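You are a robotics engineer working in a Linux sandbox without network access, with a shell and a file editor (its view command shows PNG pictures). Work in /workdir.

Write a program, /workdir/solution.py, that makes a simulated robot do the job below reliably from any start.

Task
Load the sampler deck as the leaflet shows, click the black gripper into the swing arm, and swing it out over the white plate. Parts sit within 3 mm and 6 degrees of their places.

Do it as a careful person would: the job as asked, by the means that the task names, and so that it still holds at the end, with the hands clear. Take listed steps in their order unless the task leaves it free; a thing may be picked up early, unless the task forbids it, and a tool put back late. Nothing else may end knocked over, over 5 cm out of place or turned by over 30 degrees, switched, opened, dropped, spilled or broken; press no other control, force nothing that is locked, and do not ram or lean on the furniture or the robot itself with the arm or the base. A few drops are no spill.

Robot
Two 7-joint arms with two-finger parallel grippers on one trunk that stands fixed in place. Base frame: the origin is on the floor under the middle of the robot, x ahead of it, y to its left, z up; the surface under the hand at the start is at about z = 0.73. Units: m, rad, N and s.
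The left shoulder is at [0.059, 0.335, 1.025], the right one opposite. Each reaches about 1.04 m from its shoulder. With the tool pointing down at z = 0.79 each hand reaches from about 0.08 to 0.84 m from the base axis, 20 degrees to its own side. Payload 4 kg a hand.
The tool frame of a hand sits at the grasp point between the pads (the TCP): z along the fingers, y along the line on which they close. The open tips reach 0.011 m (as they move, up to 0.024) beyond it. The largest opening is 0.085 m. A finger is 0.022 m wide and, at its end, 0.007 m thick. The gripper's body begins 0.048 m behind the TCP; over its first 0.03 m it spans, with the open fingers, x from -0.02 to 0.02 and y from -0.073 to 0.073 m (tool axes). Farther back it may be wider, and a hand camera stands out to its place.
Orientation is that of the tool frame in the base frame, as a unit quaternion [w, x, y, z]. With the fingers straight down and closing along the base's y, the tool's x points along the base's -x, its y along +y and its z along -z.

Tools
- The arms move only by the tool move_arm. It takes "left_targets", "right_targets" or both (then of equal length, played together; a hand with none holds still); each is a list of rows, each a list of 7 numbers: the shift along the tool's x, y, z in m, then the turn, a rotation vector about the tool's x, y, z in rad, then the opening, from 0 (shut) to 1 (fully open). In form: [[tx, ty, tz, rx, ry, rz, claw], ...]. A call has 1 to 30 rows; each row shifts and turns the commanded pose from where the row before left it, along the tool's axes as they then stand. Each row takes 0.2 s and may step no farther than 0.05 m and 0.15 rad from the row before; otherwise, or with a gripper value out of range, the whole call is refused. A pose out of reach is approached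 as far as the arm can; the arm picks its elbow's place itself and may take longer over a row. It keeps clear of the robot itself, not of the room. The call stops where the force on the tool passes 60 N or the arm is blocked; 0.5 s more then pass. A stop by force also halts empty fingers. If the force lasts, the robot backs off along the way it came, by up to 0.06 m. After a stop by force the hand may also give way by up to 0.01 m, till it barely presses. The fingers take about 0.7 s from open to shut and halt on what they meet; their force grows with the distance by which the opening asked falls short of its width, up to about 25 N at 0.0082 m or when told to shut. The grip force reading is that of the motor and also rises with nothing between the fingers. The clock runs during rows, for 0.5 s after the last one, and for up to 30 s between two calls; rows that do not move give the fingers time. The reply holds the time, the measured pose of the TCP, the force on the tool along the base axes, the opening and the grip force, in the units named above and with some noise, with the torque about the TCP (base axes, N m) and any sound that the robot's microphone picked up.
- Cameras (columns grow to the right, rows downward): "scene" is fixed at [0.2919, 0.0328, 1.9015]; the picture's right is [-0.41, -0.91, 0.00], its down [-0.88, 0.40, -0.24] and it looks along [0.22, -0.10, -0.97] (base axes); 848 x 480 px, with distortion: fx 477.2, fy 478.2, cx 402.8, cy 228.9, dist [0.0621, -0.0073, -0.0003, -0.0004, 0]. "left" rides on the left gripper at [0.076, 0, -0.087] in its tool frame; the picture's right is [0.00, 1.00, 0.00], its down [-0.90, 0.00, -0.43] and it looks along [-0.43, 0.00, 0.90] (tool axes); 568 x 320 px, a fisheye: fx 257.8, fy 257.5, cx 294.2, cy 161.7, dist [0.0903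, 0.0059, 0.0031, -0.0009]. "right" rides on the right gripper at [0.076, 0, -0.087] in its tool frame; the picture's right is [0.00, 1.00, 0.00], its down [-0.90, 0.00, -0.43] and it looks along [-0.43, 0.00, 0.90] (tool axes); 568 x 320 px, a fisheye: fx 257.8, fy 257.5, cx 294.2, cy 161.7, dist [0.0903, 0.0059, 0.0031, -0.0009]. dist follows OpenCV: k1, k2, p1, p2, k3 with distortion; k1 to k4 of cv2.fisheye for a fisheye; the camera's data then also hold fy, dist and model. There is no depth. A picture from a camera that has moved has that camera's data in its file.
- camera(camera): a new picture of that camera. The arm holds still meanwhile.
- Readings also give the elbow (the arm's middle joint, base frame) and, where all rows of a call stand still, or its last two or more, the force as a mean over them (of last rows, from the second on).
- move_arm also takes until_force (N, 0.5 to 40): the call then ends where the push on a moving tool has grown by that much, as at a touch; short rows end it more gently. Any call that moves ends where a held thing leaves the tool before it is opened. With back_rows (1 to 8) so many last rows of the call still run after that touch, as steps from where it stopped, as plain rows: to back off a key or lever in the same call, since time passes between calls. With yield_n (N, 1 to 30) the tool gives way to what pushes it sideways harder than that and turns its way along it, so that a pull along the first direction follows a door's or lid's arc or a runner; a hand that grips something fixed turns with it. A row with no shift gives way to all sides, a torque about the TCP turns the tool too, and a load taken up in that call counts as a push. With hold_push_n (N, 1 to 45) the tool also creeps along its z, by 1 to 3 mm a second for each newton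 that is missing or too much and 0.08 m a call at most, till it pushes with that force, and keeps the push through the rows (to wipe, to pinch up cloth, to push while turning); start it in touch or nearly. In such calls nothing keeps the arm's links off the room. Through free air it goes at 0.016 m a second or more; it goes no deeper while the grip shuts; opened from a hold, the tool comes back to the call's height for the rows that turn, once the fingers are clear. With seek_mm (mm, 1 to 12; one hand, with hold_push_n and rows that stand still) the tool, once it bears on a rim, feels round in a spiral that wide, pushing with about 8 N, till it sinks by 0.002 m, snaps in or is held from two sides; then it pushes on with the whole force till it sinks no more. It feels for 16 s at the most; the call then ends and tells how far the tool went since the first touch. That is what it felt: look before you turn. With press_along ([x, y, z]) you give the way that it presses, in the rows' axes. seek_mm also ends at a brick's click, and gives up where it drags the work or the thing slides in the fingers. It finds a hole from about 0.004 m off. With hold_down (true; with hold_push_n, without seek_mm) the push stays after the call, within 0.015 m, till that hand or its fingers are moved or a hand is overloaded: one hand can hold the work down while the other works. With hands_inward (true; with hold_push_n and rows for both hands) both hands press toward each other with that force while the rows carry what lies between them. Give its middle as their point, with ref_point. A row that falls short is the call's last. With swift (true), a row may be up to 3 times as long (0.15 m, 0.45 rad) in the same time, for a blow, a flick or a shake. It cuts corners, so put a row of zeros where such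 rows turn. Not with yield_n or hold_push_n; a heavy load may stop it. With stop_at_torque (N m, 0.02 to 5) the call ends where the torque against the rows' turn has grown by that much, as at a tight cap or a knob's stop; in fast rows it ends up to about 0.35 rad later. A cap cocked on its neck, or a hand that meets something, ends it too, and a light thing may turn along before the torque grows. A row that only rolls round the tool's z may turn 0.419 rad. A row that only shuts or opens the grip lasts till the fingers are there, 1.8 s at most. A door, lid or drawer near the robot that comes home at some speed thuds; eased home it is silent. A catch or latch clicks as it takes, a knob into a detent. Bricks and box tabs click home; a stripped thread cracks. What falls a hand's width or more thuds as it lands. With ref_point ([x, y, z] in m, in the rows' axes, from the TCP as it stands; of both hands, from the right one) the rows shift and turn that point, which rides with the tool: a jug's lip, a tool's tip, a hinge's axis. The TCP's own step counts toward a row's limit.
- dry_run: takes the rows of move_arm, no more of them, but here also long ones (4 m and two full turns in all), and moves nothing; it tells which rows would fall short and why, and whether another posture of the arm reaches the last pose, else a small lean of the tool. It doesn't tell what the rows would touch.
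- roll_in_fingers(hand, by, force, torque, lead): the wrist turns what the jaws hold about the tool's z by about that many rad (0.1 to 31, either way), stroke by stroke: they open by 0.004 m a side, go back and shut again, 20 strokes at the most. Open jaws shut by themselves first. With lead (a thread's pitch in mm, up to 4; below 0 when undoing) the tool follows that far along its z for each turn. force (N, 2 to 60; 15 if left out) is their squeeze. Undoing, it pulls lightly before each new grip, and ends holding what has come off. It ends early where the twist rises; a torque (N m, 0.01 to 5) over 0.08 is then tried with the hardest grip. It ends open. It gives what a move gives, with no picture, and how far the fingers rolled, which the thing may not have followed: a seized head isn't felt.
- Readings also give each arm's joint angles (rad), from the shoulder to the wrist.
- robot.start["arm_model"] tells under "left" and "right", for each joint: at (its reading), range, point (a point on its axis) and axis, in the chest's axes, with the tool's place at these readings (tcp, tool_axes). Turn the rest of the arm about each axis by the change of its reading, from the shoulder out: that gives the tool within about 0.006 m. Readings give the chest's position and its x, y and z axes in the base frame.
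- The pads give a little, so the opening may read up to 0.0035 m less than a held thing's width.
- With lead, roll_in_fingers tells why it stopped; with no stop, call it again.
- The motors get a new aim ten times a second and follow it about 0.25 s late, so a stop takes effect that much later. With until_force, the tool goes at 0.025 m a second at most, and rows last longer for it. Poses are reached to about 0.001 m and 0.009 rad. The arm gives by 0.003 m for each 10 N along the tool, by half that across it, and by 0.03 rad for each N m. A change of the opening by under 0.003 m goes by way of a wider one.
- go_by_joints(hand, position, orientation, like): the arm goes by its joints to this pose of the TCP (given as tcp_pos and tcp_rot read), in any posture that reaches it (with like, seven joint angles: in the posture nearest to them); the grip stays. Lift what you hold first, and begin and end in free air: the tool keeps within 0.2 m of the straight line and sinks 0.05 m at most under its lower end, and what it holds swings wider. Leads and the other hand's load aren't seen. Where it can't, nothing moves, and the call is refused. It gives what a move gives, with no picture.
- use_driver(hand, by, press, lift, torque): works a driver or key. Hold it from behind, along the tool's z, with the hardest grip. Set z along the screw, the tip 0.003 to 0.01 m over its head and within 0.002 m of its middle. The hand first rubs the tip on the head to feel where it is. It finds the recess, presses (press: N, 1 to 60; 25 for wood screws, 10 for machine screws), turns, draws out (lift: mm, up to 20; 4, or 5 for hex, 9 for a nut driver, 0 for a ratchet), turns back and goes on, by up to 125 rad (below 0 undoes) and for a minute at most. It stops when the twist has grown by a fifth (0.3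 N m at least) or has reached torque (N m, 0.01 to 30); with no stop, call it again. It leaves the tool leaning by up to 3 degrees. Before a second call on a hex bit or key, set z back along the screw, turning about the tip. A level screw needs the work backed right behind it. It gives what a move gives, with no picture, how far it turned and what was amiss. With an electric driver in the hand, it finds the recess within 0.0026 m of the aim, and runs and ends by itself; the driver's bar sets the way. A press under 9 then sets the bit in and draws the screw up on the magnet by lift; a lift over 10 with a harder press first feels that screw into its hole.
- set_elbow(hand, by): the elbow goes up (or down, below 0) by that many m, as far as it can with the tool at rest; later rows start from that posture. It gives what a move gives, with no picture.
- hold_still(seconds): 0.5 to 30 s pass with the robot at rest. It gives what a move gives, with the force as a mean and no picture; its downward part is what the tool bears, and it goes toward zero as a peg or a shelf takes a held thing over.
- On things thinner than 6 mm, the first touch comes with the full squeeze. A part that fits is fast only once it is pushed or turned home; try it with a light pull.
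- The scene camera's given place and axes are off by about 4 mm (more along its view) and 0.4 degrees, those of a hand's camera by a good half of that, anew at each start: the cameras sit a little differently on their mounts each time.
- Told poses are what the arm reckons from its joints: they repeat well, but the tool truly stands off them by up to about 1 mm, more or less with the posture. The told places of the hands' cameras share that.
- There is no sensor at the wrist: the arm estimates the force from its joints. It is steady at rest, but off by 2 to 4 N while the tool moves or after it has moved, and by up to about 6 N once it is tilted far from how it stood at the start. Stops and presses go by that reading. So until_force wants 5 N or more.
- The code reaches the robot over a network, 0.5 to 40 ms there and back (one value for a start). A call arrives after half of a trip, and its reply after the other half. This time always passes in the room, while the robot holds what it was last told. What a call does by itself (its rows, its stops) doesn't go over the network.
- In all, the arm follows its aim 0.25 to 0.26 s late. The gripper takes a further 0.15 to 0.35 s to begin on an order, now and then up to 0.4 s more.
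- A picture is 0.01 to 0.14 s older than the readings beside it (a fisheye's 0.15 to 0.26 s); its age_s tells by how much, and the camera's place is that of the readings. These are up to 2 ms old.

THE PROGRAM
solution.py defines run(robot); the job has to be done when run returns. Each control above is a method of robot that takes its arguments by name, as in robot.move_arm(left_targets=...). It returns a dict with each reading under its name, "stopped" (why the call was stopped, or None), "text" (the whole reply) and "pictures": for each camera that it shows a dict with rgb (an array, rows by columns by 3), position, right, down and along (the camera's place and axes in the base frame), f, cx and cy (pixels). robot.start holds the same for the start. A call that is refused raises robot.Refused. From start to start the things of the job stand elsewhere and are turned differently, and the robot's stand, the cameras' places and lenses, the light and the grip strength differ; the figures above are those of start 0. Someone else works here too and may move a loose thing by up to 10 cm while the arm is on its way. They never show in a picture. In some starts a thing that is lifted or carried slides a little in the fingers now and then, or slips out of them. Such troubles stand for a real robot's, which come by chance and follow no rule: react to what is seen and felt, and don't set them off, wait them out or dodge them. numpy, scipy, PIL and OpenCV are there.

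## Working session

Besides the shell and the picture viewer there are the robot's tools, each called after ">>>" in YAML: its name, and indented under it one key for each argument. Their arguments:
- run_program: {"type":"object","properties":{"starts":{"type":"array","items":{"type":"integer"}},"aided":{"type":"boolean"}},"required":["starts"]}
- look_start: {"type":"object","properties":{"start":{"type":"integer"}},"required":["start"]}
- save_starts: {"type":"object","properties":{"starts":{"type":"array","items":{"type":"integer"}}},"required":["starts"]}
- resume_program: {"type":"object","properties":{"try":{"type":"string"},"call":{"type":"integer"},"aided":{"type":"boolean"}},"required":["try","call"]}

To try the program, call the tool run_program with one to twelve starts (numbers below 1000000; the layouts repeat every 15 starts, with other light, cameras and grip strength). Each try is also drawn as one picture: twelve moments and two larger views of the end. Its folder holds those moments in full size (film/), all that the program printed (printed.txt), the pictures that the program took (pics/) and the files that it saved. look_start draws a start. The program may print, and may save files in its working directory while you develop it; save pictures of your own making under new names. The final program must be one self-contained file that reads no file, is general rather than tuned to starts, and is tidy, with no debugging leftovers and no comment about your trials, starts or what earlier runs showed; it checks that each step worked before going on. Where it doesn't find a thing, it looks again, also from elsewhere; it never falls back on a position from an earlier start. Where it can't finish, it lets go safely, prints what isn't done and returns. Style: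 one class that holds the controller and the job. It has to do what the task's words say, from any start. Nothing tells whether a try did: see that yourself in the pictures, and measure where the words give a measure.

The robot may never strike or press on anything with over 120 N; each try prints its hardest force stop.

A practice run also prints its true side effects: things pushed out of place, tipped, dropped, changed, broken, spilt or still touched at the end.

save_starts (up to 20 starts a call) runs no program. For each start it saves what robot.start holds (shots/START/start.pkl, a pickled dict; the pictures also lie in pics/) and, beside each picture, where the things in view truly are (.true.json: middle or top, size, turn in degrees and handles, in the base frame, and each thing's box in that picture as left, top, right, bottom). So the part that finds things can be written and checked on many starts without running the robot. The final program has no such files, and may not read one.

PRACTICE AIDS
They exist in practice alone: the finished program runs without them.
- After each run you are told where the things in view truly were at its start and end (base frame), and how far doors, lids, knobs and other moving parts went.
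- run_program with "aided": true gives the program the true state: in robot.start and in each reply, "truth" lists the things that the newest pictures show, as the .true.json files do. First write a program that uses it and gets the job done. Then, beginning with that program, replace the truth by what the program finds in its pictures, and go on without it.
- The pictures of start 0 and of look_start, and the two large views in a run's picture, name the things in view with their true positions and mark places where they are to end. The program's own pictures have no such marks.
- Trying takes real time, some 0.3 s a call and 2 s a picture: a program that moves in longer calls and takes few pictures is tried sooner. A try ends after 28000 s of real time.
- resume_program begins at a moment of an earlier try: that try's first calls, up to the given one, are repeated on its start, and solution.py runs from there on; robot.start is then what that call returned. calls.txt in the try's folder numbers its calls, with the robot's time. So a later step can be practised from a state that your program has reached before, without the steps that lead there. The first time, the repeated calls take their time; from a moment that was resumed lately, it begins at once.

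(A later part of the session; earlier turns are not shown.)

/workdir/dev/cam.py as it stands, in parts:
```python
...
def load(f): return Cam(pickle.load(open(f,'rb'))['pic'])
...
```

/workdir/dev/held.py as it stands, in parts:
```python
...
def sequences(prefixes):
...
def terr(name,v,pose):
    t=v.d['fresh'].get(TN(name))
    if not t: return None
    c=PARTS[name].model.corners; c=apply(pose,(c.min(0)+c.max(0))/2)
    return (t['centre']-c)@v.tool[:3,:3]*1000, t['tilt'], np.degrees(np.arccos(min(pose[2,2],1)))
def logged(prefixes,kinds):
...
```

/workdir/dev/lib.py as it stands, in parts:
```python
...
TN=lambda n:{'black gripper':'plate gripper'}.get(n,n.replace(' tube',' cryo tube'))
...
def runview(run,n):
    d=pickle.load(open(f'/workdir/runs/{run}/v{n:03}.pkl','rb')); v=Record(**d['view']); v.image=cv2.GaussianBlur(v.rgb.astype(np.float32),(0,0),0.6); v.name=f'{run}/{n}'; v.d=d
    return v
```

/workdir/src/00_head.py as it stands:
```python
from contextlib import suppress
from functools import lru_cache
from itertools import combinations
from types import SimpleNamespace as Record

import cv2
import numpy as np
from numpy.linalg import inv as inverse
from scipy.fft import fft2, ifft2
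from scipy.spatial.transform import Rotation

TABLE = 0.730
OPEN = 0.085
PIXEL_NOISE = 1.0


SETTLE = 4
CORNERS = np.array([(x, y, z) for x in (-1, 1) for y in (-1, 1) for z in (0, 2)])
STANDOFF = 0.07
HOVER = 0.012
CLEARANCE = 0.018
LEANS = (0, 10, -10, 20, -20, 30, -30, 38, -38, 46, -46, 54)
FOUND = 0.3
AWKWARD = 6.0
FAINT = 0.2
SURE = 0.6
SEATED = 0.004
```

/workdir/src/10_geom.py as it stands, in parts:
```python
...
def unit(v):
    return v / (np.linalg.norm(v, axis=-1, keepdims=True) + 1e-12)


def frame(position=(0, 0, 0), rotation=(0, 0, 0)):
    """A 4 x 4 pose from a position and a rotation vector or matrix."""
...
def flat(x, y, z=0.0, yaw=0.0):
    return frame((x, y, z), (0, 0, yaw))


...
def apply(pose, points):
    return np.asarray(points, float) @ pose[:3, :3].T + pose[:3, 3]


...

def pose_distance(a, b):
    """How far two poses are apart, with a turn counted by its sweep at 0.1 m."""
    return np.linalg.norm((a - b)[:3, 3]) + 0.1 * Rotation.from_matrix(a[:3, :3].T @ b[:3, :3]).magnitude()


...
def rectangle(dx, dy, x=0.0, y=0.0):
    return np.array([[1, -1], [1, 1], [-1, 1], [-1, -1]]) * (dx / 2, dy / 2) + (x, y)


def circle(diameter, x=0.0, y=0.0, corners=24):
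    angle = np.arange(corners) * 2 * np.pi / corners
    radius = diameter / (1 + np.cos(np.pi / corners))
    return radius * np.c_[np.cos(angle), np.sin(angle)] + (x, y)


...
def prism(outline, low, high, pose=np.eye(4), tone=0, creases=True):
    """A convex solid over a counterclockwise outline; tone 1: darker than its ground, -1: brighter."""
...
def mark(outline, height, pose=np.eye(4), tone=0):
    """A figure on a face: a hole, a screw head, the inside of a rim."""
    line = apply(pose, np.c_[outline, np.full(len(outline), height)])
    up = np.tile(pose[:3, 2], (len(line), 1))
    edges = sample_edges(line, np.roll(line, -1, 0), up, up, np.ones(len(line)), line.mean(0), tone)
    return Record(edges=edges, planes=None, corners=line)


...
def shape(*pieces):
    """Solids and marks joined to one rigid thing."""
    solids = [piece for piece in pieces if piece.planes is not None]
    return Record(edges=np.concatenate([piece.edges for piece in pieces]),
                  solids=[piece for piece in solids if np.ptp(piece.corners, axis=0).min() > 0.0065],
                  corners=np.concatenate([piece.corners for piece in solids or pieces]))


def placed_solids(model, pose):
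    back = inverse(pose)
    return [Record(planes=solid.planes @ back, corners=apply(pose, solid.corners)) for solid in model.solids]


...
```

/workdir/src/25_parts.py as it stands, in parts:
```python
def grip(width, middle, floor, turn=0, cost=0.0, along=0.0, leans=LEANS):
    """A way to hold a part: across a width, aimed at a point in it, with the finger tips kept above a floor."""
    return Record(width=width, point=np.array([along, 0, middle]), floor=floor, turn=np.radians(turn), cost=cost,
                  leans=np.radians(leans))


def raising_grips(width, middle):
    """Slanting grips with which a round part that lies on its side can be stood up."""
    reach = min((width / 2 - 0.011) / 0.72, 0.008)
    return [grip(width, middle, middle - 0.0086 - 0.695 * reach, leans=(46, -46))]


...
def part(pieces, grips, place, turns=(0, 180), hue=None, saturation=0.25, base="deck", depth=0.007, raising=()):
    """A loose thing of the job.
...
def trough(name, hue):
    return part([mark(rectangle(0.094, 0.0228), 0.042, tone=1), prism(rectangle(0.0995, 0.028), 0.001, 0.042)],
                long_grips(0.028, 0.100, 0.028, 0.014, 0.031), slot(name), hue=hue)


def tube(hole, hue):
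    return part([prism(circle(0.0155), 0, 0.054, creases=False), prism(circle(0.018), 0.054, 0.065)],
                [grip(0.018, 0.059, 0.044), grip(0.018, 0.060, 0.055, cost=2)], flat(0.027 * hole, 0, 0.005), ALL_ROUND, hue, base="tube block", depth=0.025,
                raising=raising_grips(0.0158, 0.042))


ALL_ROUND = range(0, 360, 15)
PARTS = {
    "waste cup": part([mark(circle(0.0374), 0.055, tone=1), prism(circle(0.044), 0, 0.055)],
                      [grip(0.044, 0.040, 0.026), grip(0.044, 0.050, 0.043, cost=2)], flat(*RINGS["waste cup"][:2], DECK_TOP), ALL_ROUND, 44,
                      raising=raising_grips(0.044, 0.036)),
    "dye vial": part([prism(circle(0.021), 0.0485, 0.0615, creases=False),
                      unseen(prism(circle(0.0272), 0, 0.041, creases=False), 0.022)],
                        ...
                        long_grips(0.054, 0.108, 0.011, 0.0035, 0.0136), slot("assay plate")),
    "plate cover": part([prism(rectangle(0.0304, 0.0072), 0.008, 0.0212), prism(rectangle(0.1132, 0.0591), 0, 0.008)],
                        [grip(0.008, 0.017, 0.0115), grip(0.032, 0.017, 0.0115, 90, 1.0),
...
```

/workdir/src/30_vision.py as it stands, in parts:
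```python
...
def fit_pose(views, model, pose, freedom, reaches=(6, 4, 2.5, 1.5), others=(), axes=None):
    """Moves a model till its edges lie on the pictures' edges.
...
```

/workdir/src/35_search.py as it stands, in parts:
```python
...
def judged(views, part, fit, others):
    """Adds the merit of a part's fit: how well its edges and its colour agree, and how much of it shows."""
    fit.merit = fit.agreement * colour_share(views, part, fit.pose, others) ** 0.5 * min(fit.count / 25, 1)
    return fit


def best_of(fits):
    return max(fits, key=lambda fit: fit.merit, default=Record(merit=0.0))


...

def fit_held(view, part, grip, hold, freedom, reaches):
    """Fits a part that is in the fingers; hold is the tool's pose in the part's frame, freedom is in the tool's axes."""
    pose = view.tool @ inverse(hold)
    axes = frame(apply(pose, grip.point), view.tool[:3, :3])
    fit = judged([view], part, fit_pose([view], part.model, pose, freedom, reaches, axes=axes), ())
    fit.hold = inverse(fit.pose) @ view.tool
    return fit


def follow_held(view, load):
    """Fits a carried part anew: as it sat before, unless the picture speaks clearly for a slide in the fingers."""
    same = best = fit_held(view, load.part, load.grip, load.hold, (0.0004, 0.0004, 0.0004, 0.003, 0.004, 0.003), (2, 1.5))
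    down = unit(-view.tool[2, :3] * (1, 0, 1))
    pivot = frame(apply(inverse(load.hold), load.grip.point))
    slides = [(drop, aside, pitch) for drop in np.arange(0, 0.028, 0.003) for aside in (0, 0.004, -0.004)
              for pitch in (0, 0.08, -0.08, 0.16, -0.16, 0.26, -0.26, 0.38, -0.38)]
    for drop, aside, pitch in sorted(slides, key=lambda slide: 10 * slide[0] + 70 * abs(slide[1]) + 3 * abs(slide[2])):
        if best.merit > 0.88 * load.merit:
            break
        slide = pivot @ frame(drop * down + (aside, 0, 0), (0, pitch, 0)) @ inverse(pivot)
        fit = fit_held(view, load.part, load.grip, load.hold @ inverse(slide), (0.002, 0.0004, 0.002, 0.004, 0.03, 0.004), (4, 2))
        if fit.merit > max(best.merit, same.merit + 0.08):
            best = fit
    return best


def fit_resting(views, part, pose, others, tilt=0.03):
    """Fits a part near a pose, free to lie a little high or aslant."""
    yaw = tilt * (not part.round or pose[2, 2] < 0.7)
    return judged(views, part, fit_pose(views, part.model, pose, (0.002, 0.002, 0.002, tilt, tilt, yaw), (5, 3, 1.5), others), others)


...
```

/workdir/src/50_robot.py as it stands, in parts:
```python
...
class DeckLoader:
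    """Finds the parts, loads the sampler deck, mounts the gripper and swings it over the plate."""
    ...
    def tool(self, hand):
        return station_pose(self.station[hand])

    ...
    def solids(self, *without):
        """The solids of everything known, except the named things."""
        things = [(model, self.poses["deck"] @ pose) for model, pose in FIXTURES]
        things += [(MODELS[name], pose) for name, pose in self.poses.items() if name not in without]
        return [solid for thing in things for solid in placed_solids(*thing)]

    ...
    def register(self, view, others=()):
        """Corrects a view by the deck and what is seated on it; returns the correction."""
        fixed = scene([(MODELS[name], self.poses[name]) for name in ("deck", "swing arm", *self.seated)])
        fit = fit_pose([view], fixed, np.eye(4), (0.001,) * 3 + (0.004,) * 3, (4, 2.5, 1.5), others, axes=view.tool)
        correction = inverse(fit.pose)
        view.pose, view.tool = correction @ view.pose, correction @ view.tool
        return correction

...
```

View /workdir/v/a.png

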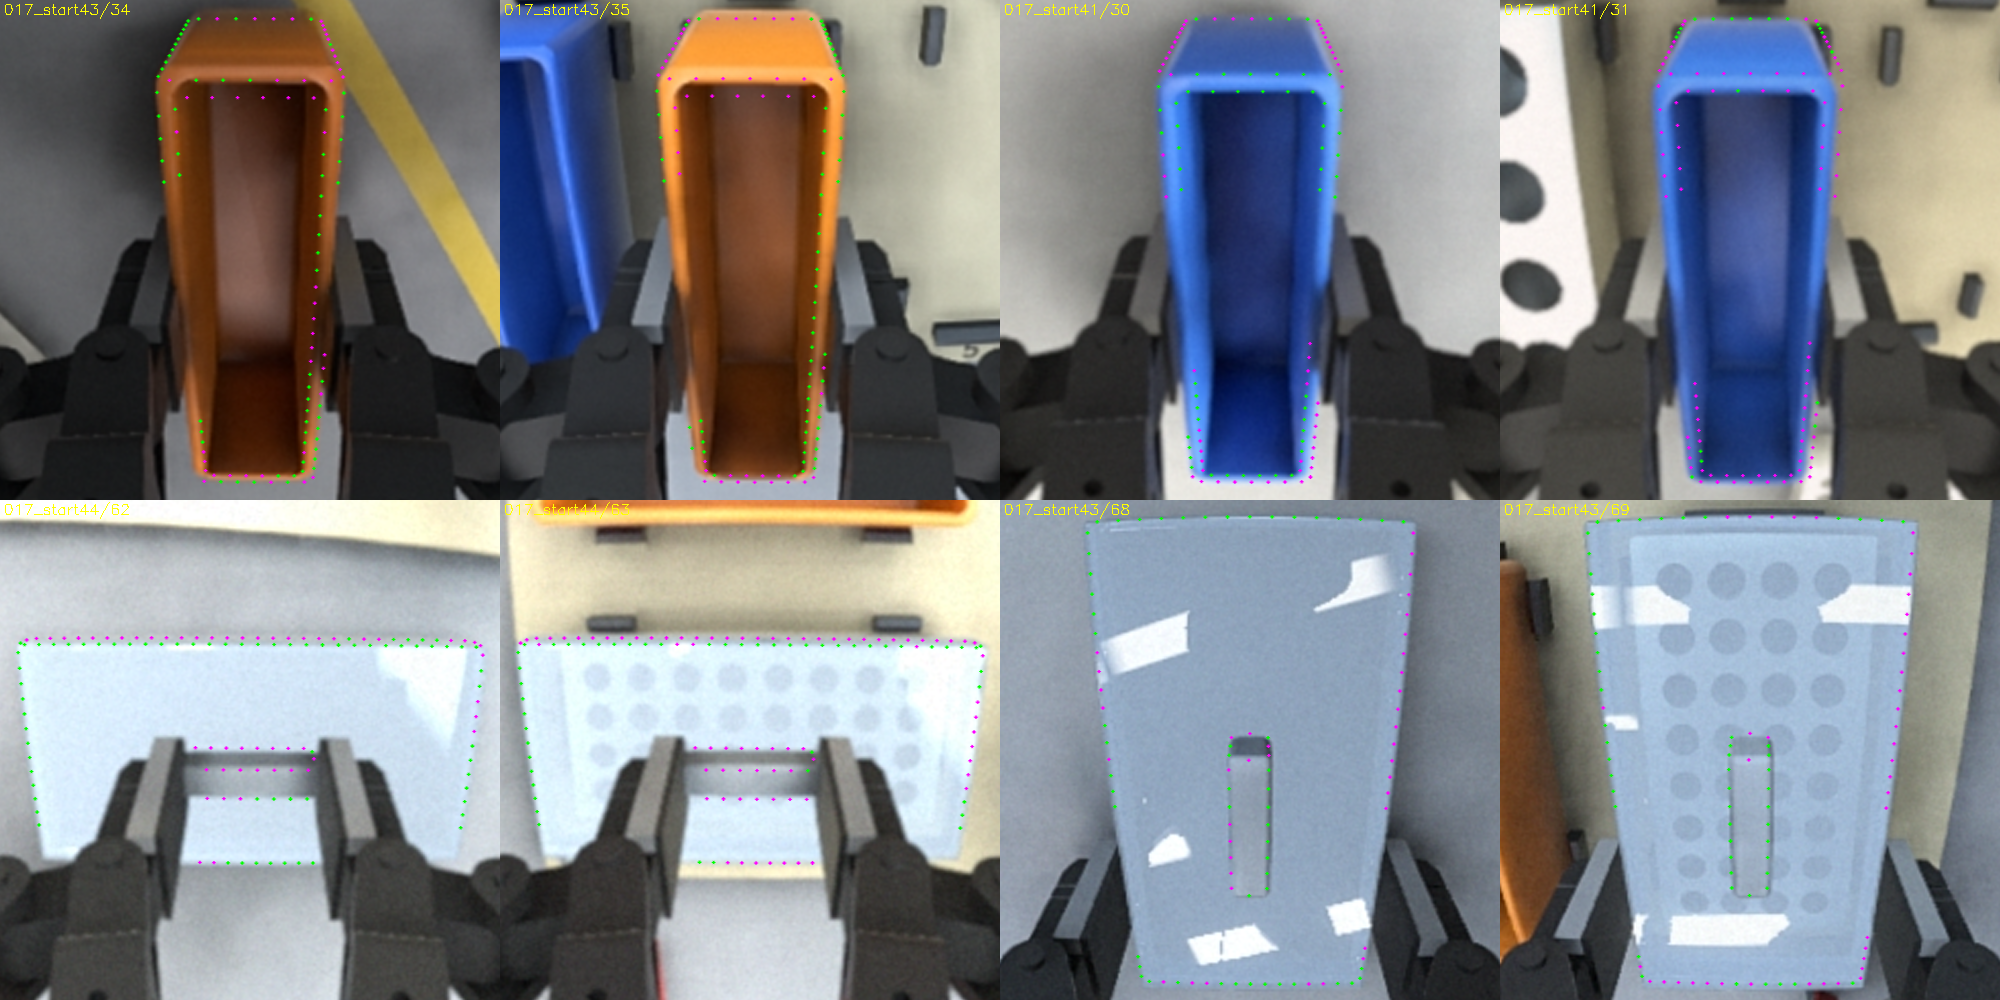

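```bash
cd /workdir && python - <<'EOF'
def sub(f,a,b):
    s=open(f).read(); assert s.count(a)==1,(f,a,s.count(a)); open(f,'w').write(s.replace(a,b))
sub('src/10_geom.py','''def circle(diameter''','''def bevelled(dx, dy, bevel):
    """A rectangle with its corners cut off."""
    return np.stack([rectangle(dx, dy) - np.sign(rectangle(dx, dy)) * np.array(cuts) * bevel
                     for cuts in ([(1, 0), (0, 1)] * 2, [(0, 1), (1, 0)] * 2)], 1).reshape(-1, 2)


def circle(diameter''')
EOF
cat > dev/t16.py <<'EOF'
exec(open('/workdir/dev/held.py').read())
which=sys.argv[1]; D=[]
for run,name,kind,n in logged(['015','016','017'],('take','grip')):
    if not name.endswith(which): continue
    v=runview(run,n); t=v.d['fresh'].get(TN(name)); p=v.d['poses'].get(name)
    if not t or t['tilt']>1 or p is None or np.linalg.norm(p[:2,3]-t['centre'][:2])>.006: continue
    p=p.copy(); p[:2,3]=t['centre'][:2]; D.append((kind,v,p))
print(len(D),t['size'])
if which=='trough':
    def make(x): L,W,b,z0,z1,l,w,zi=x; return shape(mark(bevelled(l,w,.001),zi,tone=1),prism(bevelled(L,W,b),z0,z1,creases=False))
    x=[.0995,.028,.0015,.001,.042,.094,.0228,.042]
else:
    def make(x): L,W,b,z0,z1,l,w,zi=x; return shape(prism(rectangle(l,w),z1,zi),prism(bevelled(L,W,b),z0,z1,creases=False))
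    x=[.1132,.0591,.0012,0.0005,.008,.0304,.0072,.0212]
def score(M,show=False,off=0):
    F=[fit_pose([v],M,p@flat(off*(-1)**i,0),(.002,.002,0,0,0,0.02),(3,2,1.5) if not off else (6,4,2.5,1.5)) for i,(k,v,p) in enumerate(D)]
    if show:
        for kind in ('take','grip'):
            E=np.array([(f.pose-p)[:3,3]@v.tool[:3,:3]*1000 for f,(k,v,p) in zip(F,D) if k==kind]); print(kind,'agr %.2f'%np.mean([f.agreement for f,d in zip(F,D) if d[0]==kind]),E.mean(0).round(2),E.std(0).round(2),np.abs(E).max(0).round(1))
    return np.mean([f.agreement for f in F])
M=PARTS[[n for n in PARTS if n.endswith(which)][0]].model
print('old'); score(M,True); score(M,True,.002)
for step in (.0005,.0003):
    for i in range(len(x)):
        vals=[a for a in x[i]+step*np.arange(-2,3) if a>=0.0001]; s=[score(make(x[:i]+[a]+x[i+1:])) for a in vals]; x[i]=float(vals[int(np.argmax(s))])
    print(np.round(x,4),max(s))
score(make(x),True); score(make(x),True,.002)
EOF
python dev/t16.py trough > /tmp/a.txt & python dev/t16.py cover > /tmp/b.txt; wait; cat /tmp/a.txt /tmp/b.txt; python -c "
exec(open('/workdir/dev/lib.py').read()); print(bevelled(10,4,1))"
```

```text
49 [0.028, 0.1, 0.042]
old
take agr 0.67 [-0.13  0.25 -0.05] [0.53 0.66 0.13] [1.7 1.2 0.6]
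grip agr 0.54 [-0.24  0.23 -0.  ] [0.4  0.43 0.03] [1.  1.1 0.1]
take agr 0.68 [-0.43  0.36 -0.05] [0.92 0.68 0.14] [2.8 1.9 0.7]
grip agr 0.53 [-0.62  0.22  0.06] [1.44 0.52 0.21] [3.2 1.1 0.8]
[0.0985 0.0275 0.002  0.0005 0.043  0.093  0.0218 0.041 ] 0.7582733497118272
[0.0988 0.0275 0.0023 0.0011 0.0427 0.0924 0.0212 0.0404] 0.7657722787035506
take agr 0.81 [ 0.09  0.26 -0.02] [0.53 0.65 0.11] [1.3 1.2 0.5]
grip agr 0.72 [0.16 0.28 0.02] [0.48 0.45 0.09] [1.1 1.  0.3]
take agr 0.80 [-0.45  0.34 -0.1 ] [1.18 0.67 0.24] [3.3 2.  1. ]
grip agr 0.71 [ 0.01  0.21 -0.03] [0.76 0.49 0.15] [2.9 1.2 0.5]
20 [0.059, 0.113, 0.022]
old
take agr 0.66 [-0.49  0.36 -0.07] [0.56 0.68 0.07] [1.1 1.7 0.2]
grip agr 0.45 [-0.47  0.31 -0.06] [0.47 0.48 0.08] [1.3 1.3 0.2]
take agr 0.66 [-0.51  0.38 -0.07] [0.54 0.69 0.08] [1.1 1.7 0.2]
grip agr 0.46 [-0.8   0.38 -0.11] [0.64 0.69 0.12] [2.2 1.4 0.4]
[0.1137 0.0596 0.0017 0.001  0.0085 0.0304 0.0072 0.0207] 0.5963240851258024
[0.1134 0.0596 0.0017 0.0007 0.0085 0.0307 0.0072 0.0207] 0.5975229056367092
take agr 0.68 [-0.28  0.29 -0.04] [0.55 0.63 0.07] [1.1 1.5 0.1]
grip agr 0.52 [-0.41  0.37 -0.06] [0.57 0.48 0.08] [1.2 1.2 0.2]
take agr 0.67 [-0.32  0.3  -0.05] [0.55 0.63 0.07] [1.1 1.5 0.2]
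grip agr 0.51 [-0.85  0.37 -0.12] [0.68 0.5  0.13] [2.  1.2 0.3]
[[ 4. -2.]
 [ 5. -1.]
 [ 5.  1.]
 [ 4.  2.]
 [-4.  2.]
 [-5.  1.]
 [-5. -1.]
 [-4. -2.]]
```

```bash
cd /workdir && cat > dev/sub.py <<'EOF'
def sub(f,a,b):
    s=open(f).read(); assert s.count(a)==1,(f,a,s.count(a)); open(f,'w').write(s.replace(a,b))
def between(f,a,b,new):
    s=open(f).read(); i=s.index(a); j=s.index(b,i); open(f,'w').write(s[:i]+new+s[j:])
EOF
python - <<'EOF'
exec(open('dev/sub.py').read())
P='src/25_parts.py'
sub(P,'''    return part([mark(rectangle(0.094, 0.0228), 0.042, tone=1), prism(rectangle(0.0995, 0.028), 0.001, 0.042)],
''','''    return part([mark(bevelled(0.0926, 0.0214, 0.001), 0.0406, tone=1),
                 prism(bevelled(0.0989, 0.0276, 0.0022), 0.001, 0.0426, creases=False)],
''')
between(P,'def tube(hole','ALL_ROUND = ','''def tube(hole, hue):
    return part([prism(circle(0.016), 0.0018, 0.054, creases=False), prism(circle(0.018), 0.054, 0.0648)],
                [grip(0.018, 0.059, 0.044), grip(0.018, 0.060, 0.055, cost=2, leans=LEANS[:5])],
                flat(0.027 * hole, 0, 0.004), ALL_ROUND, hue, base="tube block", depth=0.026,
                raising=raising_grips(0.016, 0.034))


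''')
sub(P,'grip(0.044, 0.050, 0.043, cost=2)','grip(0.044, 0.050, 0.043, cost=2, leans=LEANS[:7])')
sub(P,'''part([prism(rectangle(0.0304, 0.0072), 0.008, 0.0212), prism(rectangle(0.1132, 0.0591), 0, 0.008)],''','''part([prism(rectangle(0.0306, 0.0072), 0.0085, 0.0208),
                         prism(bevelled(0.1134, 0.0595, 0.0017), 0.0006, 0.0085, creases=False)],''')
between('src/35_search.py','def follow_held','def fit_resting','''def follow_held(view, load, may_turn):
    """Fits a carried part anew: as it sat before, unless the picture speaks clearly for a slide in the fingers."""
    down = unit(-view.tool[2, :3] * (1, 0, 1))
    pivot = frame(apply(inverse(load.hold), load.grip.point))

    def slid(drop, pitch, play):
        slide = pivot @ frame(drop * down, (0, pitch, 0)) @ inverse(pivot)
        freedom = (0.0003 * play, 0.0003, 0.0003 * play, 0.002, 0.002 * play ** 2, 0.002)
        return fit_held(view, load.part, load.grip, load.hold @ inverse(slide), freedom, (1.5 + play, 1.5))

    best = slid(0, 0, 1)
    sunk = best_of(slid(drop, 0, 1) for drop in np.arange(0.0015, 0.027, 0.0012))
    if sunk.merit > best.merit + 0.1:
        best = sunk
    if may_turn and best.merit < 0.65 * load.merit:
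        turned = best_of(slid(drop, side * pitch, 3) for drop in (0, 0.003, 0.006, 0.01, 0.014)
                         for pitch in (0.04, 0.08, 0.13, 0.19, 0.26, 0.35, 0.45) for side in (1, -1))
        if turned.merit > 1.4 * best.merit:
            best = turned
    return best


''')
EOF
cat > dev/t13.py <<'EOF'
exec(open('/workdir/dev/held.py').read())
out=[]
for run,seq in sequences(sys.argv[2:]):
    v=runview(run,seq[0]); name,g,hold=v.d['extra']; g=Record(**g); part=PARTS[name]
    f0=best_of(fit_held(v,part,g,hold@frame((x,0,0)),(0.0015,0.001,0.0005,0.004,0.004,0.006),(4,2.5,1.5)) for x in (0,.002,-.002))
    L=Record(part=part,grip=g,hold=f0.hold,merit=f0.merit)
    for k,n in enumerate(seq[1:]):
        v=runview(run,n); t0=time.time(); f=follow_held(v,L,not part.round); e=terr(name,v,f.pose)
        d=inverse(f.hold)@L.hold; ch=(apply(inverse(f.hold),g.point)-apply(inverse(L.hold),g.point))*1000; pit=np.degrees(Rotation.from_matrix(d[:3,:3]).as_rotvec()[1])
        L.hold=f.hold
        if e: out.append((name,run,n,k,L.merit,f.merit,ch,pit,e,time.time()-t0))
pickle.dump(out,open('/tmp/t13_%s.pkl'%sys.argv[1],'wb'))
EOF
cat > dev/t13b.py <<'EOF'
import pickle,glob,numpy as np
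O=sum((pickle.load(open(f,'rb')) for f in glob.glob('/tmp/t13_*.pkl')),[])
print(len(O),'time',np.mean([o[-1] for o in O]),np.max([o[-1] for o in O]))
for o in sorted(O,key=lambda o:o[0][-4:]):
    name,run,n,k,m0,m,ch,pit,e,t=o
    if (np.abs(ch).max()>1 or abs(pit)>1 or np.abs(e[0]).max()>2.2 or m<.65*m0) and (k<2 or not name.endswith('tube')):
        print(f'{name:13} {run} v{n} k{k} ref {m0:.2f} m {m:.2f} change',ch.round(1),f'{pit:.1f} err',e[0].round().astype(int).tolist(),'tilt',e[1],'est %.1f'%e[2])
EOF
rm /tmp/t13_*; (python dev/t13.py a 015 016 & python dev/t13.py b 017; wait); python dev/t13b.py
```

```text
207 time 0.11570795837807771 0.9206464290618896
assay plate   017_start39 v60 k0 ref 0.61 m 0.56 change [0.6 0.  1.6] 0.2 err [0, -1, 1] tilt 0 est 0.4
assay plate   016_start5 v59 k0 ref 0.50 m 0.47 change [-2.2 -0.2  7. ] -0.1 err [0, 0, 1] tilt 2 est 0.2
assay plate   016_start7 v125 k0 ref 0.57 m 0.69 change [ 0.2 -0.1  6.2] 0.2 err [0, -1, 1] tilt 1 est 0.4
tube block    016_start7 v27 k0 ref 0.75 m 0.65 change [-0.2 -0.   3.9] -0.0 err [0, -1, 1] tilt 0 est 0.0
orange trough 017_start39 v35 k0 ref 0.87 m 0.81 change [-1.1 -0.1  2.7] 0.0 err [-1, 0, 1] tilt 0 est 0.2
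orange trough 016_start5 v35 k0 ref 0.85 m 0.82 change [-0.6  0.1  5.1] -0.0 err [0, 0, 1] tilt 0 est 0.5
plate cover   017_start42 v64 k1 ref 0.65 m 0.54 change [-1.   0.1  3.9] -0.0 err [2, -1, -2] tilt 4 est 0.5
plate cover   017_start42 v65 k2 ref 0.65 m 0.56 change [-0.4  0.2  0. ] -0.0 err [3, -1, -2] tilt 0 est 4.6
plate cover   017_start42 v66 k3 ref 0.65 m 0.46 change [-1.4 -0.1  3.8] -0.0 err [4, -2, -5] tilt 3 est 5.0
plate cover   017_start42 v67 k4 ref 0.65 m 0.48 change [0.  0.3 0. ] -0.0 err [4, -2, -5] tilt 1 est 9.0
plate cover   017_start42 v68 k5 ref 0.65 m 0.46 change [-0.  -0.2 -0.7] -5.1 err [4, -2, -5] tilt 3 est 4.0
plate cover   017_start42 v69 k6 ref 0.65 m 0.49 change [-0.1 -0.1 -0. ] -0.0 err [5, -1, -5] tilt 0 est 7.4
plate cover   017_start44 v63 k0 ref 0.51 m 0.49 change [ 0.1 -0.1 -0.1] 0.0 err [3, 0, 1] tilt 1 est 0.3
plate cover   016_start5 v64 k0 ref 0.57 m 0.56 change [-0.2 -0.5 -0.3] 0.0 err [4, 0, 0] tilt 0 est 0.3
black gripper 017_start43 v78 k0 ref 0.75 m 0.72 change [0.9 0.1 5. ] 0.0 err [1, 0, 0] tilt 0 est 0.2
tip rack      016_start7 v42 k0 ref 0.62 m 0.52 change [0.5 0.3 3.8] -0.0 err [0, -1, -1] tilt 0 est 0.3
purple tube   017_start41 v43 k0 ref 0.62 m 0.38 change [0.1 0.  0.1] 0.0 err [0, 1, 2] tilt 1 est 0.1
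purple tube   017_start41 v60 k0 ref 0.51 m 0.48 change [-0.2  0.   3.8] -0.0 err [1, 0, -3] tilt 2 est 0.2
green tube    017_start41 v64 k0 ref 0.66 m 0.70 change [-0.2 -0.3 -0. ] -0.0 err [-3, 0, 2] tilt 0 est 0.1
yellow tube   017_start41 v69 k1 ref 0.56 m 0.09 change [0.1 0.3 0. ] 0.0 err [5, 0, -3] tilt 32 est 23.7
yellow tube   017_start42 v51 k0 ref 0.41 m 0.52 change [-0.3  0.2 -0.1] -0.0 err [-2, -1, 0] tilt 0 est 0.3
red tube      017_start42 v55 k0 ref 0.60 m 0.48 change [-0.1  0.1 -0. ] -0.0 err [-3, -2, 1] tilt 1 est 0.2
yellow tube   015_start1 v51 k0 ref 0.68 m 0.59 change [0.4 0.3 1.4] -0.0 err [1, 0, 1] tilt 2 est 0.4
red tube      016_start6 v55 k0 ref 0.45 m 0.65 change [-0.  0.  0.] -0.0 err [-2, -1, 2] tilt 0 est 0.1
green tube    016_start7 v50 k0 ref 0.66 m 0.51 change [0.1 0.2 0.1] 0.0 err [-2, -1, 2] tilt 1 est 0.3
dye vial      016_start7 v23 k0 ref 0.64 m 0.41 change [-0.3  0.2  1.4] 0.0 err [3, -1, -1] tilt 0 est 0.5
```

```bash
cd /workdir && python - <<'EOF'
exec(open('dev/sub.py').read())
between('src/35_search.py','def fit_held','def fit_resting','''def fit_close(view, part, pose, others):
    """Fits a part that rests within a few millimetres of a pose."""
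    freedom = (0.003, 0.003, 0, 0, 0, 0.03 * (not part.round or pose[2, 2] < 0.99))
    return best_of(judged([view], part, fit_pose([view], part.model, pose @ flat(*shift), freedom, (4, 2.5, 1.5), others), others)
                   for shift in 0.0025 * NUDGES[:5])


def fit_held(view, part, grip, hold, freedom, reaches, drop=0.0, pitch=0.0):
    """Fits a part that is in the fingers, after it has sunk and turned there by so much.

    hold is the tool's pose in the part's frame. freedom is given along and about these axes: level across the
    fingers, the line on which they close, upward.
    """
    pose = view.tool @ inverse(hold)
    axes = frame(apply(pose, grip.point), level_axes(view.tool))
    pose = axes @ frame((0, 0, -drop), (0, pitch, 0)) @ inverse(axes) @ pose
    fit = judged([view], part, fit_pose([view], part.model, pose, freedom, reaches, axes=axes), ())
    fit.hold = inverse(fit.pose) @ view.tool
    return fit


def fit_gripped(view, part, grip, hold, pose):
    """Fits a part that the fingers have just centred where it rests at a pose; hold is the grip as it was planned."""
    miss = inverse(pose @ hold) @ view.tool
    hold = hold @ frame(miss[:3, 3] * (1, 0, 1), Rotation.from_matrix(miss[:3, :3]).as_rotvec() * (0, 1, 0))
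    return fit_held(view, part, grip, hold, (0.0012, 0.001, 0.00015, 0.003, 0.002, 0.006), (4, 2.5, 1.5))


def follow_held(view, load, may_turn):
    """Fits a carried part anew: as it sat before, unless the picture speaks clearly for a slide in the fingers."""
    def slid(drop, pitch=0.0):
        freedom = (0.0008, 0.0003, 0.001, 0.002, 0.018, 0.002) if pitch else (0.0001, 0.0002, 0.0003, 0.002, 0.001, 0.002)
        return fit_held(view, load.part, load.grip, load.hold, freedom, (4 if pitch else 2.5, 1.5), drop, pitch)

    best = slid(0)
    sunk = best_of(slid(drop) for drop in np.arange(0.0015, 0.027, 0.0012))
    if sunk.merit > best.merit + 0.1:
        best = sunk
    if may_turn and best.merit < 0.85 * load.merit:
        turned = best_of(slid(drop, side * pitch) for drop in (0, 0.003, 0.006, 0.01, 0.014)
                         for pitch in (0.04, 0.08, 0.13, 0.19, 0.26, 0.35, 0.45) for side in (1, -1))
        if turned.merit > 1.3 * best.merit:
            best = turned
    return best


''')
sub('src/10_geom.py','''def pose_distance(''','''def level_axes(tool):
    """A tool's axes with its lean taken out: x level, y along the line on which the fingers close, z upward."""
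    x = unit(np.cross(tool[:3, 1], (0, 0, 1)))
    return np.c_[x, tool[:3, 1], np.cross(x, tool[:3, 1])]


def pose_distance(''')
sub('src/00_head.py','SEATED = 0.004\n','SEATED = 0.004\nNUDGES = np.array([(0, 0), (-1, 0), (1, 0), (0, 1), (0, -1), (-2, 0), (2, 0)])\n')
EOF
cat > dev/t13.py <<'EOF'
exec(open('/workdir/dev/held.py').read())
out=[]
for run,seq in sequences(sys.argv[2:]):
    v=runview(run,seq[0]); name,g,hold=v.d['extra']; g=Record(**g); part=PARTS[name]
    vt=runview(run,seq[0]-1); s=DeckLoader.__new__(DeckLoader); s.poses=vt.d['poses']
    ft=fit_close(vt,part,s.poses[name],s.solids(name,'deck')); et=terr(name,vt,ft.pose)
    turn=min((flat(0,0,0,a) for a in part.turns),key=lambda T:pose_distance(ft.pose@T@hold,v.tool))
    f0=fit_gripped(v,part,g,hold,ft.pose@turn); e0=terr(name,v,f0.pose)
    if et and e0: out.append((name,run,seq[0]-1,-2,ft.merit,ft.merit,np.zeros(3),0,et,0)); out.append((name,run,seq[0],-1,f0.merit,f0.merit,np.zeros(3),0,e0,0))
    L=Record(part=part,grip=g,hold=f0.hold,merit=f0.merit)
    for k,n in enumerate(seq[1:]):
        v=runview(run,n); t0=time.time(); f=follow_held(v,L,not part.round); e=terr(name,v,f.pose)
        d=inverse(f.hold)@L.hold; ch=(apply(inverse(f.hold),g.point)-apply(inverse(L.hold),g.point))*1000; pit=np.degrees(Rotation.from_matrix(d[:3,:3]).as_rotvec()[1])
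        L.hold=f.hold
        if e: out.append((name,run,n,k,L.merit,f.merit,ch,pit,e,time.time()-t0))
pickle.dump(out,open('/tmp/t13_%s.pkl'%sys.argv[1],'wb'))
EOF
cat >> dev/t13b.py <<'EOF'
for key in ('cup','vial','block','ough','rack','tube','plate','cover','pper'):
    print(key,end=' ')
    for k in (-2,-1,0):
        E=np.array([o[8][0] for o in O if o[0].endswith(key) and o[3]==k]); print('| m%.2f'%np.mean([o[5] for o in O if o[0].endswith(key) and o[3]==k]),E.mean(0).round(1),E.std(0).round(1),end='')
    print()
EOF
rm /tmp/t13_*; (python dev/t13.py a 015 016 & python dev/t13.py b 017; wait); python dev/t13b.py
```

```text
505 time 0.06431154638233752 1.0045013427734375
waste cup     016_start7 v19 k0 ref 0.74 m 0.28 change [0.  0.3 0.3] 0.0 err [1, -1, 0] tilt 0 est 0.4
assay plate   017_start39 v60 k0 ref 0.61 m 0.58 change [0.4 0.  1.9] 0.0 err [0, -1, 1] tilt 0 est 0.3
assay plate   016_start5 v59 k0 ref 0.48 m 0.48 change [-2.5 -0.1  7. ] -0.0 err [0, 0, 1] tilt 2 est 0.3
assay plate   016_start7 v125 k0 ref 0.54 m 0.64 change [ 0.7 -0.2  5.6] 0.1 err [-1, -1, 1] tilt 1 est 0.5
tube block    016_start7 v27 k0 ref 0.75 m 0.58 change [-0.6 -0.   4.1] -0.0 err [1, -1, 1] tilt 0 est 0.3
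orange trough 017_start39 v35 k0 ref 0.83 m 0.80 change [-1.  -0.1  2.6] 0.0 err [-1, 0, 1] tilt 0 est 0.2
blue trough   017_start40 v31 k0 ref 0.72 m 0.85 change [ 0.2 -0.5  0.2] -1.4 err [0, -1, 2] tilt 1 est 1.9
blue trough   017_start41 v30 k-1 ref 0.42 m 0.42 change [0. 0. 0.] 0.0 err [2, 0, 1] tilt 0 est 0.2
blue trough   017_start41 v31 k0 ref 0.42 m 0.53 change [-0.   0.3  9.9] 0.0 err [2, 0, -9] tilt 1 est 0.6
orange trough 017_start42 v35 k0 ref 0.57 m 0.66 change [-0.3 -0.5  1.8] 1.2 err [0, 0, 0] tilt 0 est 1.4
blue trough   017_start43 v31 k0 ref 0.69 m 0.74 change [0.1 0.3 1.4] 0.0 err [0, 0, -1] tilt 0 est 0.1
orange trough 017_start44 v35 k0 ref 0.78 m 0.67 change [-0.2 -0.5  0.7] 1.5 err [0, -1, 0] tilt 0 est 1.7
orange trough 016_start5 v35 k0 ref 0.85 m 0.85 change [-1.   0.1  5.7] 1.3 err [0, 0, 0] tilt 0 est 1.5
blue trough   016_start6 v30 k-1 ref 0.57 m 0.57 change [0. 0. 0.] 0.0 err [2, 0, 1] tilt 0 est 0.1
blue trough   016_start6 v31 k0 ref 0.57 m 0.52 change [0.  0.5 0. ] 0.0 err [3, -1, 0] tilt 0 est 0.1
blue trough   016_start8 v31 k0 ref 0.78 m 0.87 change [ 0.4 -0.1 -0.1] 1.3 err [-1, 0, 1] tilt 0 est 0.9
plate cover   017_start42 v64 k1 ref 0.59 m 0.52 change [-1.   0.1  4.9] -0.0 err [2, -1, -3] tilt 4 est 0.8
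plate cover   017_start42 v65 k2 ref 0.59 m 0.73 change [-0.6  0.1 -4.2] -6.2 err [3, -1, -2] tilt 0 est 1.3
plate cover   017_start42 v66 k3 ref 0.59 m 0.61 change [ 0.1 -0.1 -0.1] 0.0 err [2, -2, 0] tilt 3 est 0.9
plate cover   017_start42 v67 k4 ref 0.59 m 0.56 change [ 0.1  0.2 -0. ] 0.0 err [3, -2, -1] tilt 1 est 3.2
plate cover   017_start42 v68 k5 ref 0.59 m 0.69 change [ 0.8 -0.2 -1.2] -6.8 err [2, -2, -1] tilt 3 est 3.5
plate cover   017_start42 v69 k6 ref 0.59 m 0.51 change [ 0.1 -0.1 -0.1] -0.0 err [3, -1, 0] tilt 0 est 0.1
black gripper 017_start43 v78 k0 ref 0.74 m 0.71 change [0.9 0.1 5. ] 0.0 err [1, 0, 0] tilt 0 est 0.2
tip rack      017_start42 v37 k-2 ref 0.84 m 0.84 change [0. 0. 0.] 0.0 err [-3, 0, 0] tilt 0 est 0.0
tip rack      016_start7 v42 k0 ref 0.58 m 0.53 change [0.1 0.2 4. ] -0.0 err [0, -1, -1] tilt 0 est 0.3
yellow tube   017_start39 v52 k0 ref 0.69 m 0.40 change [ 0.1 -0.1  0.3] -0.0 err [-1, -1, 2] tilt 0 est 0.4
yellow tube   017_start41 v69 k1 ref 0.56 m 0.04 change [ 0.   0.1 -0. ] 0.0 err [5, 0, -2] tilt 32 est 23.6
purple tube   017_start42 v43 k0 ref 0.48 m 0.44 change [-0.5 -0.1  2.6] -0.0 err [0, 0, -2] tilt 1 est 0.2
yellow tube   017_start42 v51 k0 ref 0.41 m 0.41 change [-0.   0.  -0.1] -0.0 err [-2, 0, 0] tilt 0 est 0.2
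red tube      017_start42 v54 k-1 ref 0.58 m 0.58 change [0. 0. 0.] 0.0 err [-3, 0, 0] tilt 1 est 0.2
red tube      017_start42 v55 k0 ref 0.58 m 0.47 change [-0.   0.1 -0.1] 0.0 err [-3, -2, 1] tilt 1 est 0.1
yellow tube   017_start44 v51 k0 ref 0.68 m 0.40 change [-0.   0.2 -0.1] -0.0 err [-1, -1, 2] tilt 0 est 0.3
purple tube   016_start5 v43 k0 ref 0.65 m 0.58 change [-0.5 -0.1  1.5] 0.0 err [1, -1, -1] tilt 0 est 0.3
dye vial      016_start7 v23 k0 ref 0.53 m 0.40 change [-0.3  0.1  1.3] 0.0 err [3, -1, -1] tilt 0 est 0.5
dye vial      016_start8 v23 k0 ref 0.52 m 0.33 change [-0.3 -0.1  1.4] 0.0 err [2, 0, -1] tilt 0 est 0.2
cup | m0.87 [0.1 0.1 0.6] [0.4 0.7 0.2]| m0.70 [ 0.8 -0.1 -0.1] [0.4 0.6 0.4]| m0.68 [ 0.7 -0.3  0. ] [0.6 0.7 0.4]
vial | m0.66 [ 0.5  0.  -0.1] [0.6 0.6 0.2]| m0.50 [ 0.8 -0.1 -0.1] [0.5 0.5 0.2]| m0.45 [ 1.  -0.4 -0.3] [0.9 0.6 0.5]
block | m0.83 [ 0.3 -0.3  0.3] [0.4 0.4 0. ]| m0.74 [ 0.4 -0.4  0.3] [0.7 0.3 0.1]| m0.64 [ 0.3 -0.4  0.3] [0.8 0.6 0.3]
ough | m0.81 [ 0.  -0.4  0.8] [0.6 0.7 0.1]| m0.72 [ 0.1 -0.3  0.8] [0.9 0.5 0.1]| m0.74 [ 0.  -0.4  0.1] [0.9 0.3 1.9]
rack | m0.85 [ 0.1 -0.3  0.3] [0.9 0.4 0. ]| m0.56 [ 0.4 -0.4  0. ] [0.8 0.5 0.3]| m0.53 [ 0.1 -0.5 -0.4] [0.5 0.6 0.3]
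tube | m0.76 [-0.1 -0.   1.3] [0.5 0.6 0.1]| m0.60 [-0.2 -0.1  0.3] [0.7 0.5 0.1]| m0.56 [-0.3 -0.1  0.7] [0.8 0.6 0.6]
plate | m0.87 [ 0.4 -0.4  0.5] [0.5 0.5 0.1]| m0.56 [ 0.8 -0.3  0.4] [0.8 0.5 0.2]| m0.55 [ 0.4 -0.3  0.4] [0.6 0.7 0.5]
cover | m0.68 [ 0.3 -0.3 -0.3] [0.6 0.6 0.1]| m0.51 [ 0.5 -0.3 -0.3] [0.6 0.5 0.3]| m0.56 [ 0.5 -0.2 -0. ] [1.  0.5 0.5]
pper | m0.74 [ 0.4 -0.1 -0. ] [0.5 0.8 0.1]| m0.64 [ 0.6 -0.3 -0. ] [0.6 0.8 0.1]| m0.66 [ 0.8 -0.3 -0.1] [0.8 0.5 0.4]
```

```bash
cd /workdir && cat > dev/t17.py <<'EOF'
exec(open('/workdir/dev/held.py').read())
out=[]
for run,seq in sequences(sys.argv[2:]):
    v=runview(run,seq[0]); name,g,hold=v.d['extra']; g=Record(**g); part=PARTS[name]
    vt=runview(run,seq[0]-1); s=DeckLoader.__new__(DeckLoader); s.poses=vt.d['poses']
    if s.poses[name][2,2]<.9: continue
    ft=fit_close(vt,part,s.poses[name],s.solids(name,'deck'))
    turn=min((flat(0,0,0,a) for a in part.turns),key=lambda T:pose_distance(ft.pose@T@hold,v.tool))
    miss=inverse(ft.pose@turn@hold)@v.tool
    h0=hold@frame(miss[:3,3]*(1,0,1),Rotation.from_matrix(miss[:3,:3]).as_rotvec()*(0,1,0))
    loose=fit_held(v,part,g,h0,(0.0015,0.001,0.0007,0.004,0.008,0.006),(4,2.5,1.5))
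    tight=fit_held(v,part,g,h0,(0.0012,0.001,0.00015,0.003,0.002,0.006),(4,2.5,1.5))
    d=inverse(h0)@loose.hold
    piv=frame(apply(inverse(h0),g.point)); d=inverse(piv)@d@piv
    hy=h0@piv@frame(d[:3,3]*(0,1,0),Rotation.from_matrix(d[:3,:3]).as_rotvec()*(0,0,0))@inverse(piv)
    w=runview(run,seq[1]); s.poses=w.d['poses']; s.seated=w.d['seated']; t=w.d['fresh'].get(TN(name))
    if not t: continue
    raw=w.tool.copy(); s.register(w,placed_solids(part.model,w.tool@inverse(loose.hold)))
    D=s.poses['deck'][:3,3]; dd=np.round(D/.005)*.005-D; dd[2]=0
    c=part.model.corners; c=(c.min(0)+c.max(0))/2; A=level_axes(w.tool)
    E=[((t['centre']-dd-apply(w.tool@inverse(h),c))@A*1000)[:2] for h in (hy,tight.hold,loose.hold,h0)]+[((t['centre']-dd-apply(raw@inverse(h0),c))@A*1000)[:2]]
    out.append((name,run,seq[1],np.array(E),loose.merit,tight.merit,dd*1000))
pickle.dump(out,open('/tmp/t17_%s.pkl'%sys.argv[1],'wb'))
EOF
cat > dev/t17b.py <<'EOF'
import pickle,glob,numpy as np
np.set_printoptions(precision=2,suppress=True,linewidth=200)
O=sum((pickle.load(open(f,'rb')) for f in glob.glob('/tmp/t17_*.pkl')),[])
print('deck err',np.std([o[6] for o in O],0)); print('cols: take+y, tight, loose, take, take-noreg, mean(take+y,tight)')
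for key in ('cup','vial','block','ough','rack','tube','plate','cover','pper',''):
    E=np.array([o[3] for o in O if o[0].endswith(key)]); E=np.concatenate([E,(E[:,:1]+E[:,1:2])/2],1)
    print(f'{key:6}{len(E):4} x mean',E[:,:,0].mean(0),'rms',np.sqrt((E[:,:,0]**2).mean(0)),' y rms',np.sqrt((E[:,:,1]**2).mean(0)),'m',np.mean([o[4:6] for o in O if o[0].endswith(key)],0))
EOF
(python dev/t17.py a 015 016 & python dev/t17.py b 017; wait); python dev/t17b.py
```

```text
deck err [0.33 0.5  0.  ]
cols: take+y, tight, loose, take, take-noreg, mean(take+y,tight)
cup     12 x mean [-0.02 -0.08 -0.03 -0.02 -0.88 -0.05] rms [0.53 0.65 0.62 0.53 1.   0.58]  y rms [0.46 0.45 0.46 0.7  0.63 0.45] m [0.73 0.7 ]
vial    12 x mean [ 0.01 -0.33 -0.09  0.01 -0.77 -0.16] rms [0.7  0.9  0.79 0.7  1.23 0.78]  y rms [0.67 0.68 0.67 0.65 0.59 0.67] m [0.55 0.5 ]
block   12 x mean [ 0.26  0.05  0.07  0.26 -0.23  0.15] rms [0.58 0.6  0.57 0.58 0.88 0.54]  y rms [0.34 0.35 0.34 0.8  0.6  0.35] m [0.75 0.74]
ough    24 x mean [ 0.35  0.37  0.33  0.35 -0.05  0.36] rms [0.76 0.85 0.81 0.76 0.84 0.79]  y rms [0.56 0.57 0.56 0.53 0.56 0.56] m [0.74 0.72]
rack    12 x mean [0.68 0.28 0.22 0.68 0.27 0.48] rms [0.79 0.45 0.44 0.79 0.56 0.6 ]  y rms [0.45 0.45 0.45 0.9  0.43 0.45] m [0.58 0.56]
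tube    47 x mean [ 0.29  0.45  0.37  0.29 -0.02  0.37] rms [0.61 0.72 0.67 0.61 0.66 0.63]  y rms [0.58 0.59 0.59 0.67 0.57 0.58] m [0.62 0.6 ]
plate   10 x mean [ 0.14 -0.19 -0.24  0.14  0.06 -0.03] rms [0.96 0.67 0.67 0.96 0.94 0.77]  y rms [0.38 0.38 0.38 0.58 0.58 0.38] m [0.58 0.56]
cover   10 x mean [-0.48 -0.61 -0.48 -0.48 -0.63 -0.54] rms [0.76 0.9  0.82 0.76 1.15 0.82]  y rms [0.58 0.69 0.6  0.83 0.44 0.63] m [0.56 0.51]
pper    10 x mean [-0.04 -0.51 -0.54 -0.04 -0.31 -0.28] rms [0.68 0.82 0.8  0.68 0.99 0.7 ]  y rms [0.69 0.68 0.68 0.42 0.47 0.69] m [0.66 0.64]
       149 x mean [ 0.2   0.11  0.1   0.2  -0.2   0.15] rms [0.69 0.74 0.7  0.69 0.87 0.69]  y rms [0.55 0.56 0.55 0.68 0.55 0.55] m [0.65 0.62]
```

```bash
cd /workdir && python - <<'EOF'
exec(open('dev/sub.py').read())
S='src/35_search.py'
sub(S,'(0.0012, 0.001, 0.00015, 0.003, 0.002, 0.006)','(0.0015, 0.001, 0.0006, 0.004, 0.007, 0.006)')
sub(S,'(0.0001, 0.0002, 0.0003, 0.002, 0.001, 0.002)','(0.0002, 0.0003, 0.0004, 0.003, 0.002, 0.003)')
EOF
rm /tmp/t13_*; (python dev/t13.py a 015 016 & python dev/t13.py b 017; wait); python dev/t13b.py | grep -v '|'
```

```text
505 time 0.06028552433051685 0.6441709995269775
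assay plate   017_start39 v60 k0 ref 0.62 m 0.61 change [0.5 0.  1.9] 0.2 err [0, -1, 1] tilt 0 est 0.3
assay plate   017_start42 v58 k-1 ref 0.61 m 0.61 change [0. 0. 0.] 0.0 err [2, -1, 0] tilt 0 est 0.3
assay plate   016_start5 v59 k0 ref 0.49 m 0.47 change [-2.3 -0.2  6.8] -0.1 err [0, 0, 1] tilt 2 est 0.2
assay plate   016_start7 v125 k0 ref 0.57 m 0.67 change [ 0.4 -0.1  6. ] 0.2 err [0, -1, 1] tilt 1 est 0.3
tube block    016_start7 v27 k0 ref 0.75 m 0.63 change [-0.1  0.   3.6] 0.0 err [0, -1, 1] tilt 0 est 0.3
orange trough 017_start39 v35 k0 ref 0.87 m 0.82 change [-1.1 -0.1  2.8] 0.0 err [-1, 0, 1] tilt 0 est 0.2
blue trough   017_start41 v30 k-1 ref 0.42 m 0.42 change [0. 0. 0.] 0.0 err [2, 0, 1] tilt 0 est 0.2
blue trough   017_start41 v31 k0 ref 0.42 m 0.56 change [0.  0.4 9.8] 0.0 err [2, -1, -9] tilt 1 est 0.6
orange trough 016_start5 v35 k0 ref 0.85 m 0.74 change [-0.3  0.1  5.1] -0.0 err [0, 0, 1] tilt 0 est 0.4
blue trough   016_start6 v31 k0 ref 0.56 m 0.55 change [0.1 0.4 0.4] 0.0 err [3, -1, -1] tilt 0 est 0.2
plate cover   017_start42 v64 k1 ref 0.68 m 0.76 change [ 0.6  0.  -0.8] -6.0 err [1, -1, 0] tilt 4 est 5.8
plate cover   017_start42 v66 k3 ref 0.68 m 0.58 change [-1.3  0.   3.5] -0.0 err [2, -2, -2] tilt 3 est 1.3
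plate cover   017_start42 v67 k4 ref 0.68 m 0.64 change [ 0.   0.3 -0.2] -0.0 err [2, -2, -3] tilt 1 est 2.8
plate cover   017_start42 v68 k5 ref 0.68 m 0.61 change [ 0.2 -0.3 -0.9] -4.4 err [2, -2, -2] tilt 3 est 1.6
plate cover   017_start42 v69 k6 ref 0.68 m 0.65 change [-0.  -0.1  0.1] -0.0 err [3, -1, -2] tilt 0 est 1.8
black gripper 017_start43 v78 k0 ref 0.75 m 0.73 change [0.9 0.1 5.1] 0.0 err [1, 0, 0] tilt 0 est 0.2
tip rack      017_start42 v37 k-2 ref 0.84 m 0.84 change [0. 0. 0.] 0.0 err [-3, 0, 0] tilt 0 est 0.0
tip rack      016_start7 v42 k0 ref 0.60 m 0.51 change [0.1 0.3 3.8] 0.1 err [0, -1, -1] tilt 0 est 0.3
yellow tube   017_start41 v69 k1 ref 0.55 m 0.10 change [ 0.   0.3 -0. ] 0.0 err [5, 0, -2] tilt 32 est 23.5
yellow tube   017_start42 v51 k0 ref 0.42 m 0.48 change [-0.1  0.2 -0.2] -0.0 err [-2, -1, 0] tilt 0 est 0.3
red tube      017_start42 v54 k-1 ref 0.60 m 0.60 change [0. 0. 0.] 0.0 err [-3, 0, 0] tilt 1 est 0.2
red tube      017_start42 v55 k0 ref 0.60 m 0.49 change [-0.1  0.1 -0.1] -0.0 err [-3, -2, 1] tilt 1 est 0.1
dye vial      016_start7 v23 k0 ref 0.63 m 0.42 change [-0.3  0.2  1.3] 0.0 err [2, -1, -1] tilt 0 est 0.5
dye vial      016_start8 v23 k0 ref 0.57 m 0.46 change [-0.2 -0.2  1.3] -0.0 err [1, 0, 0] tilt 0 est 0.2
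```

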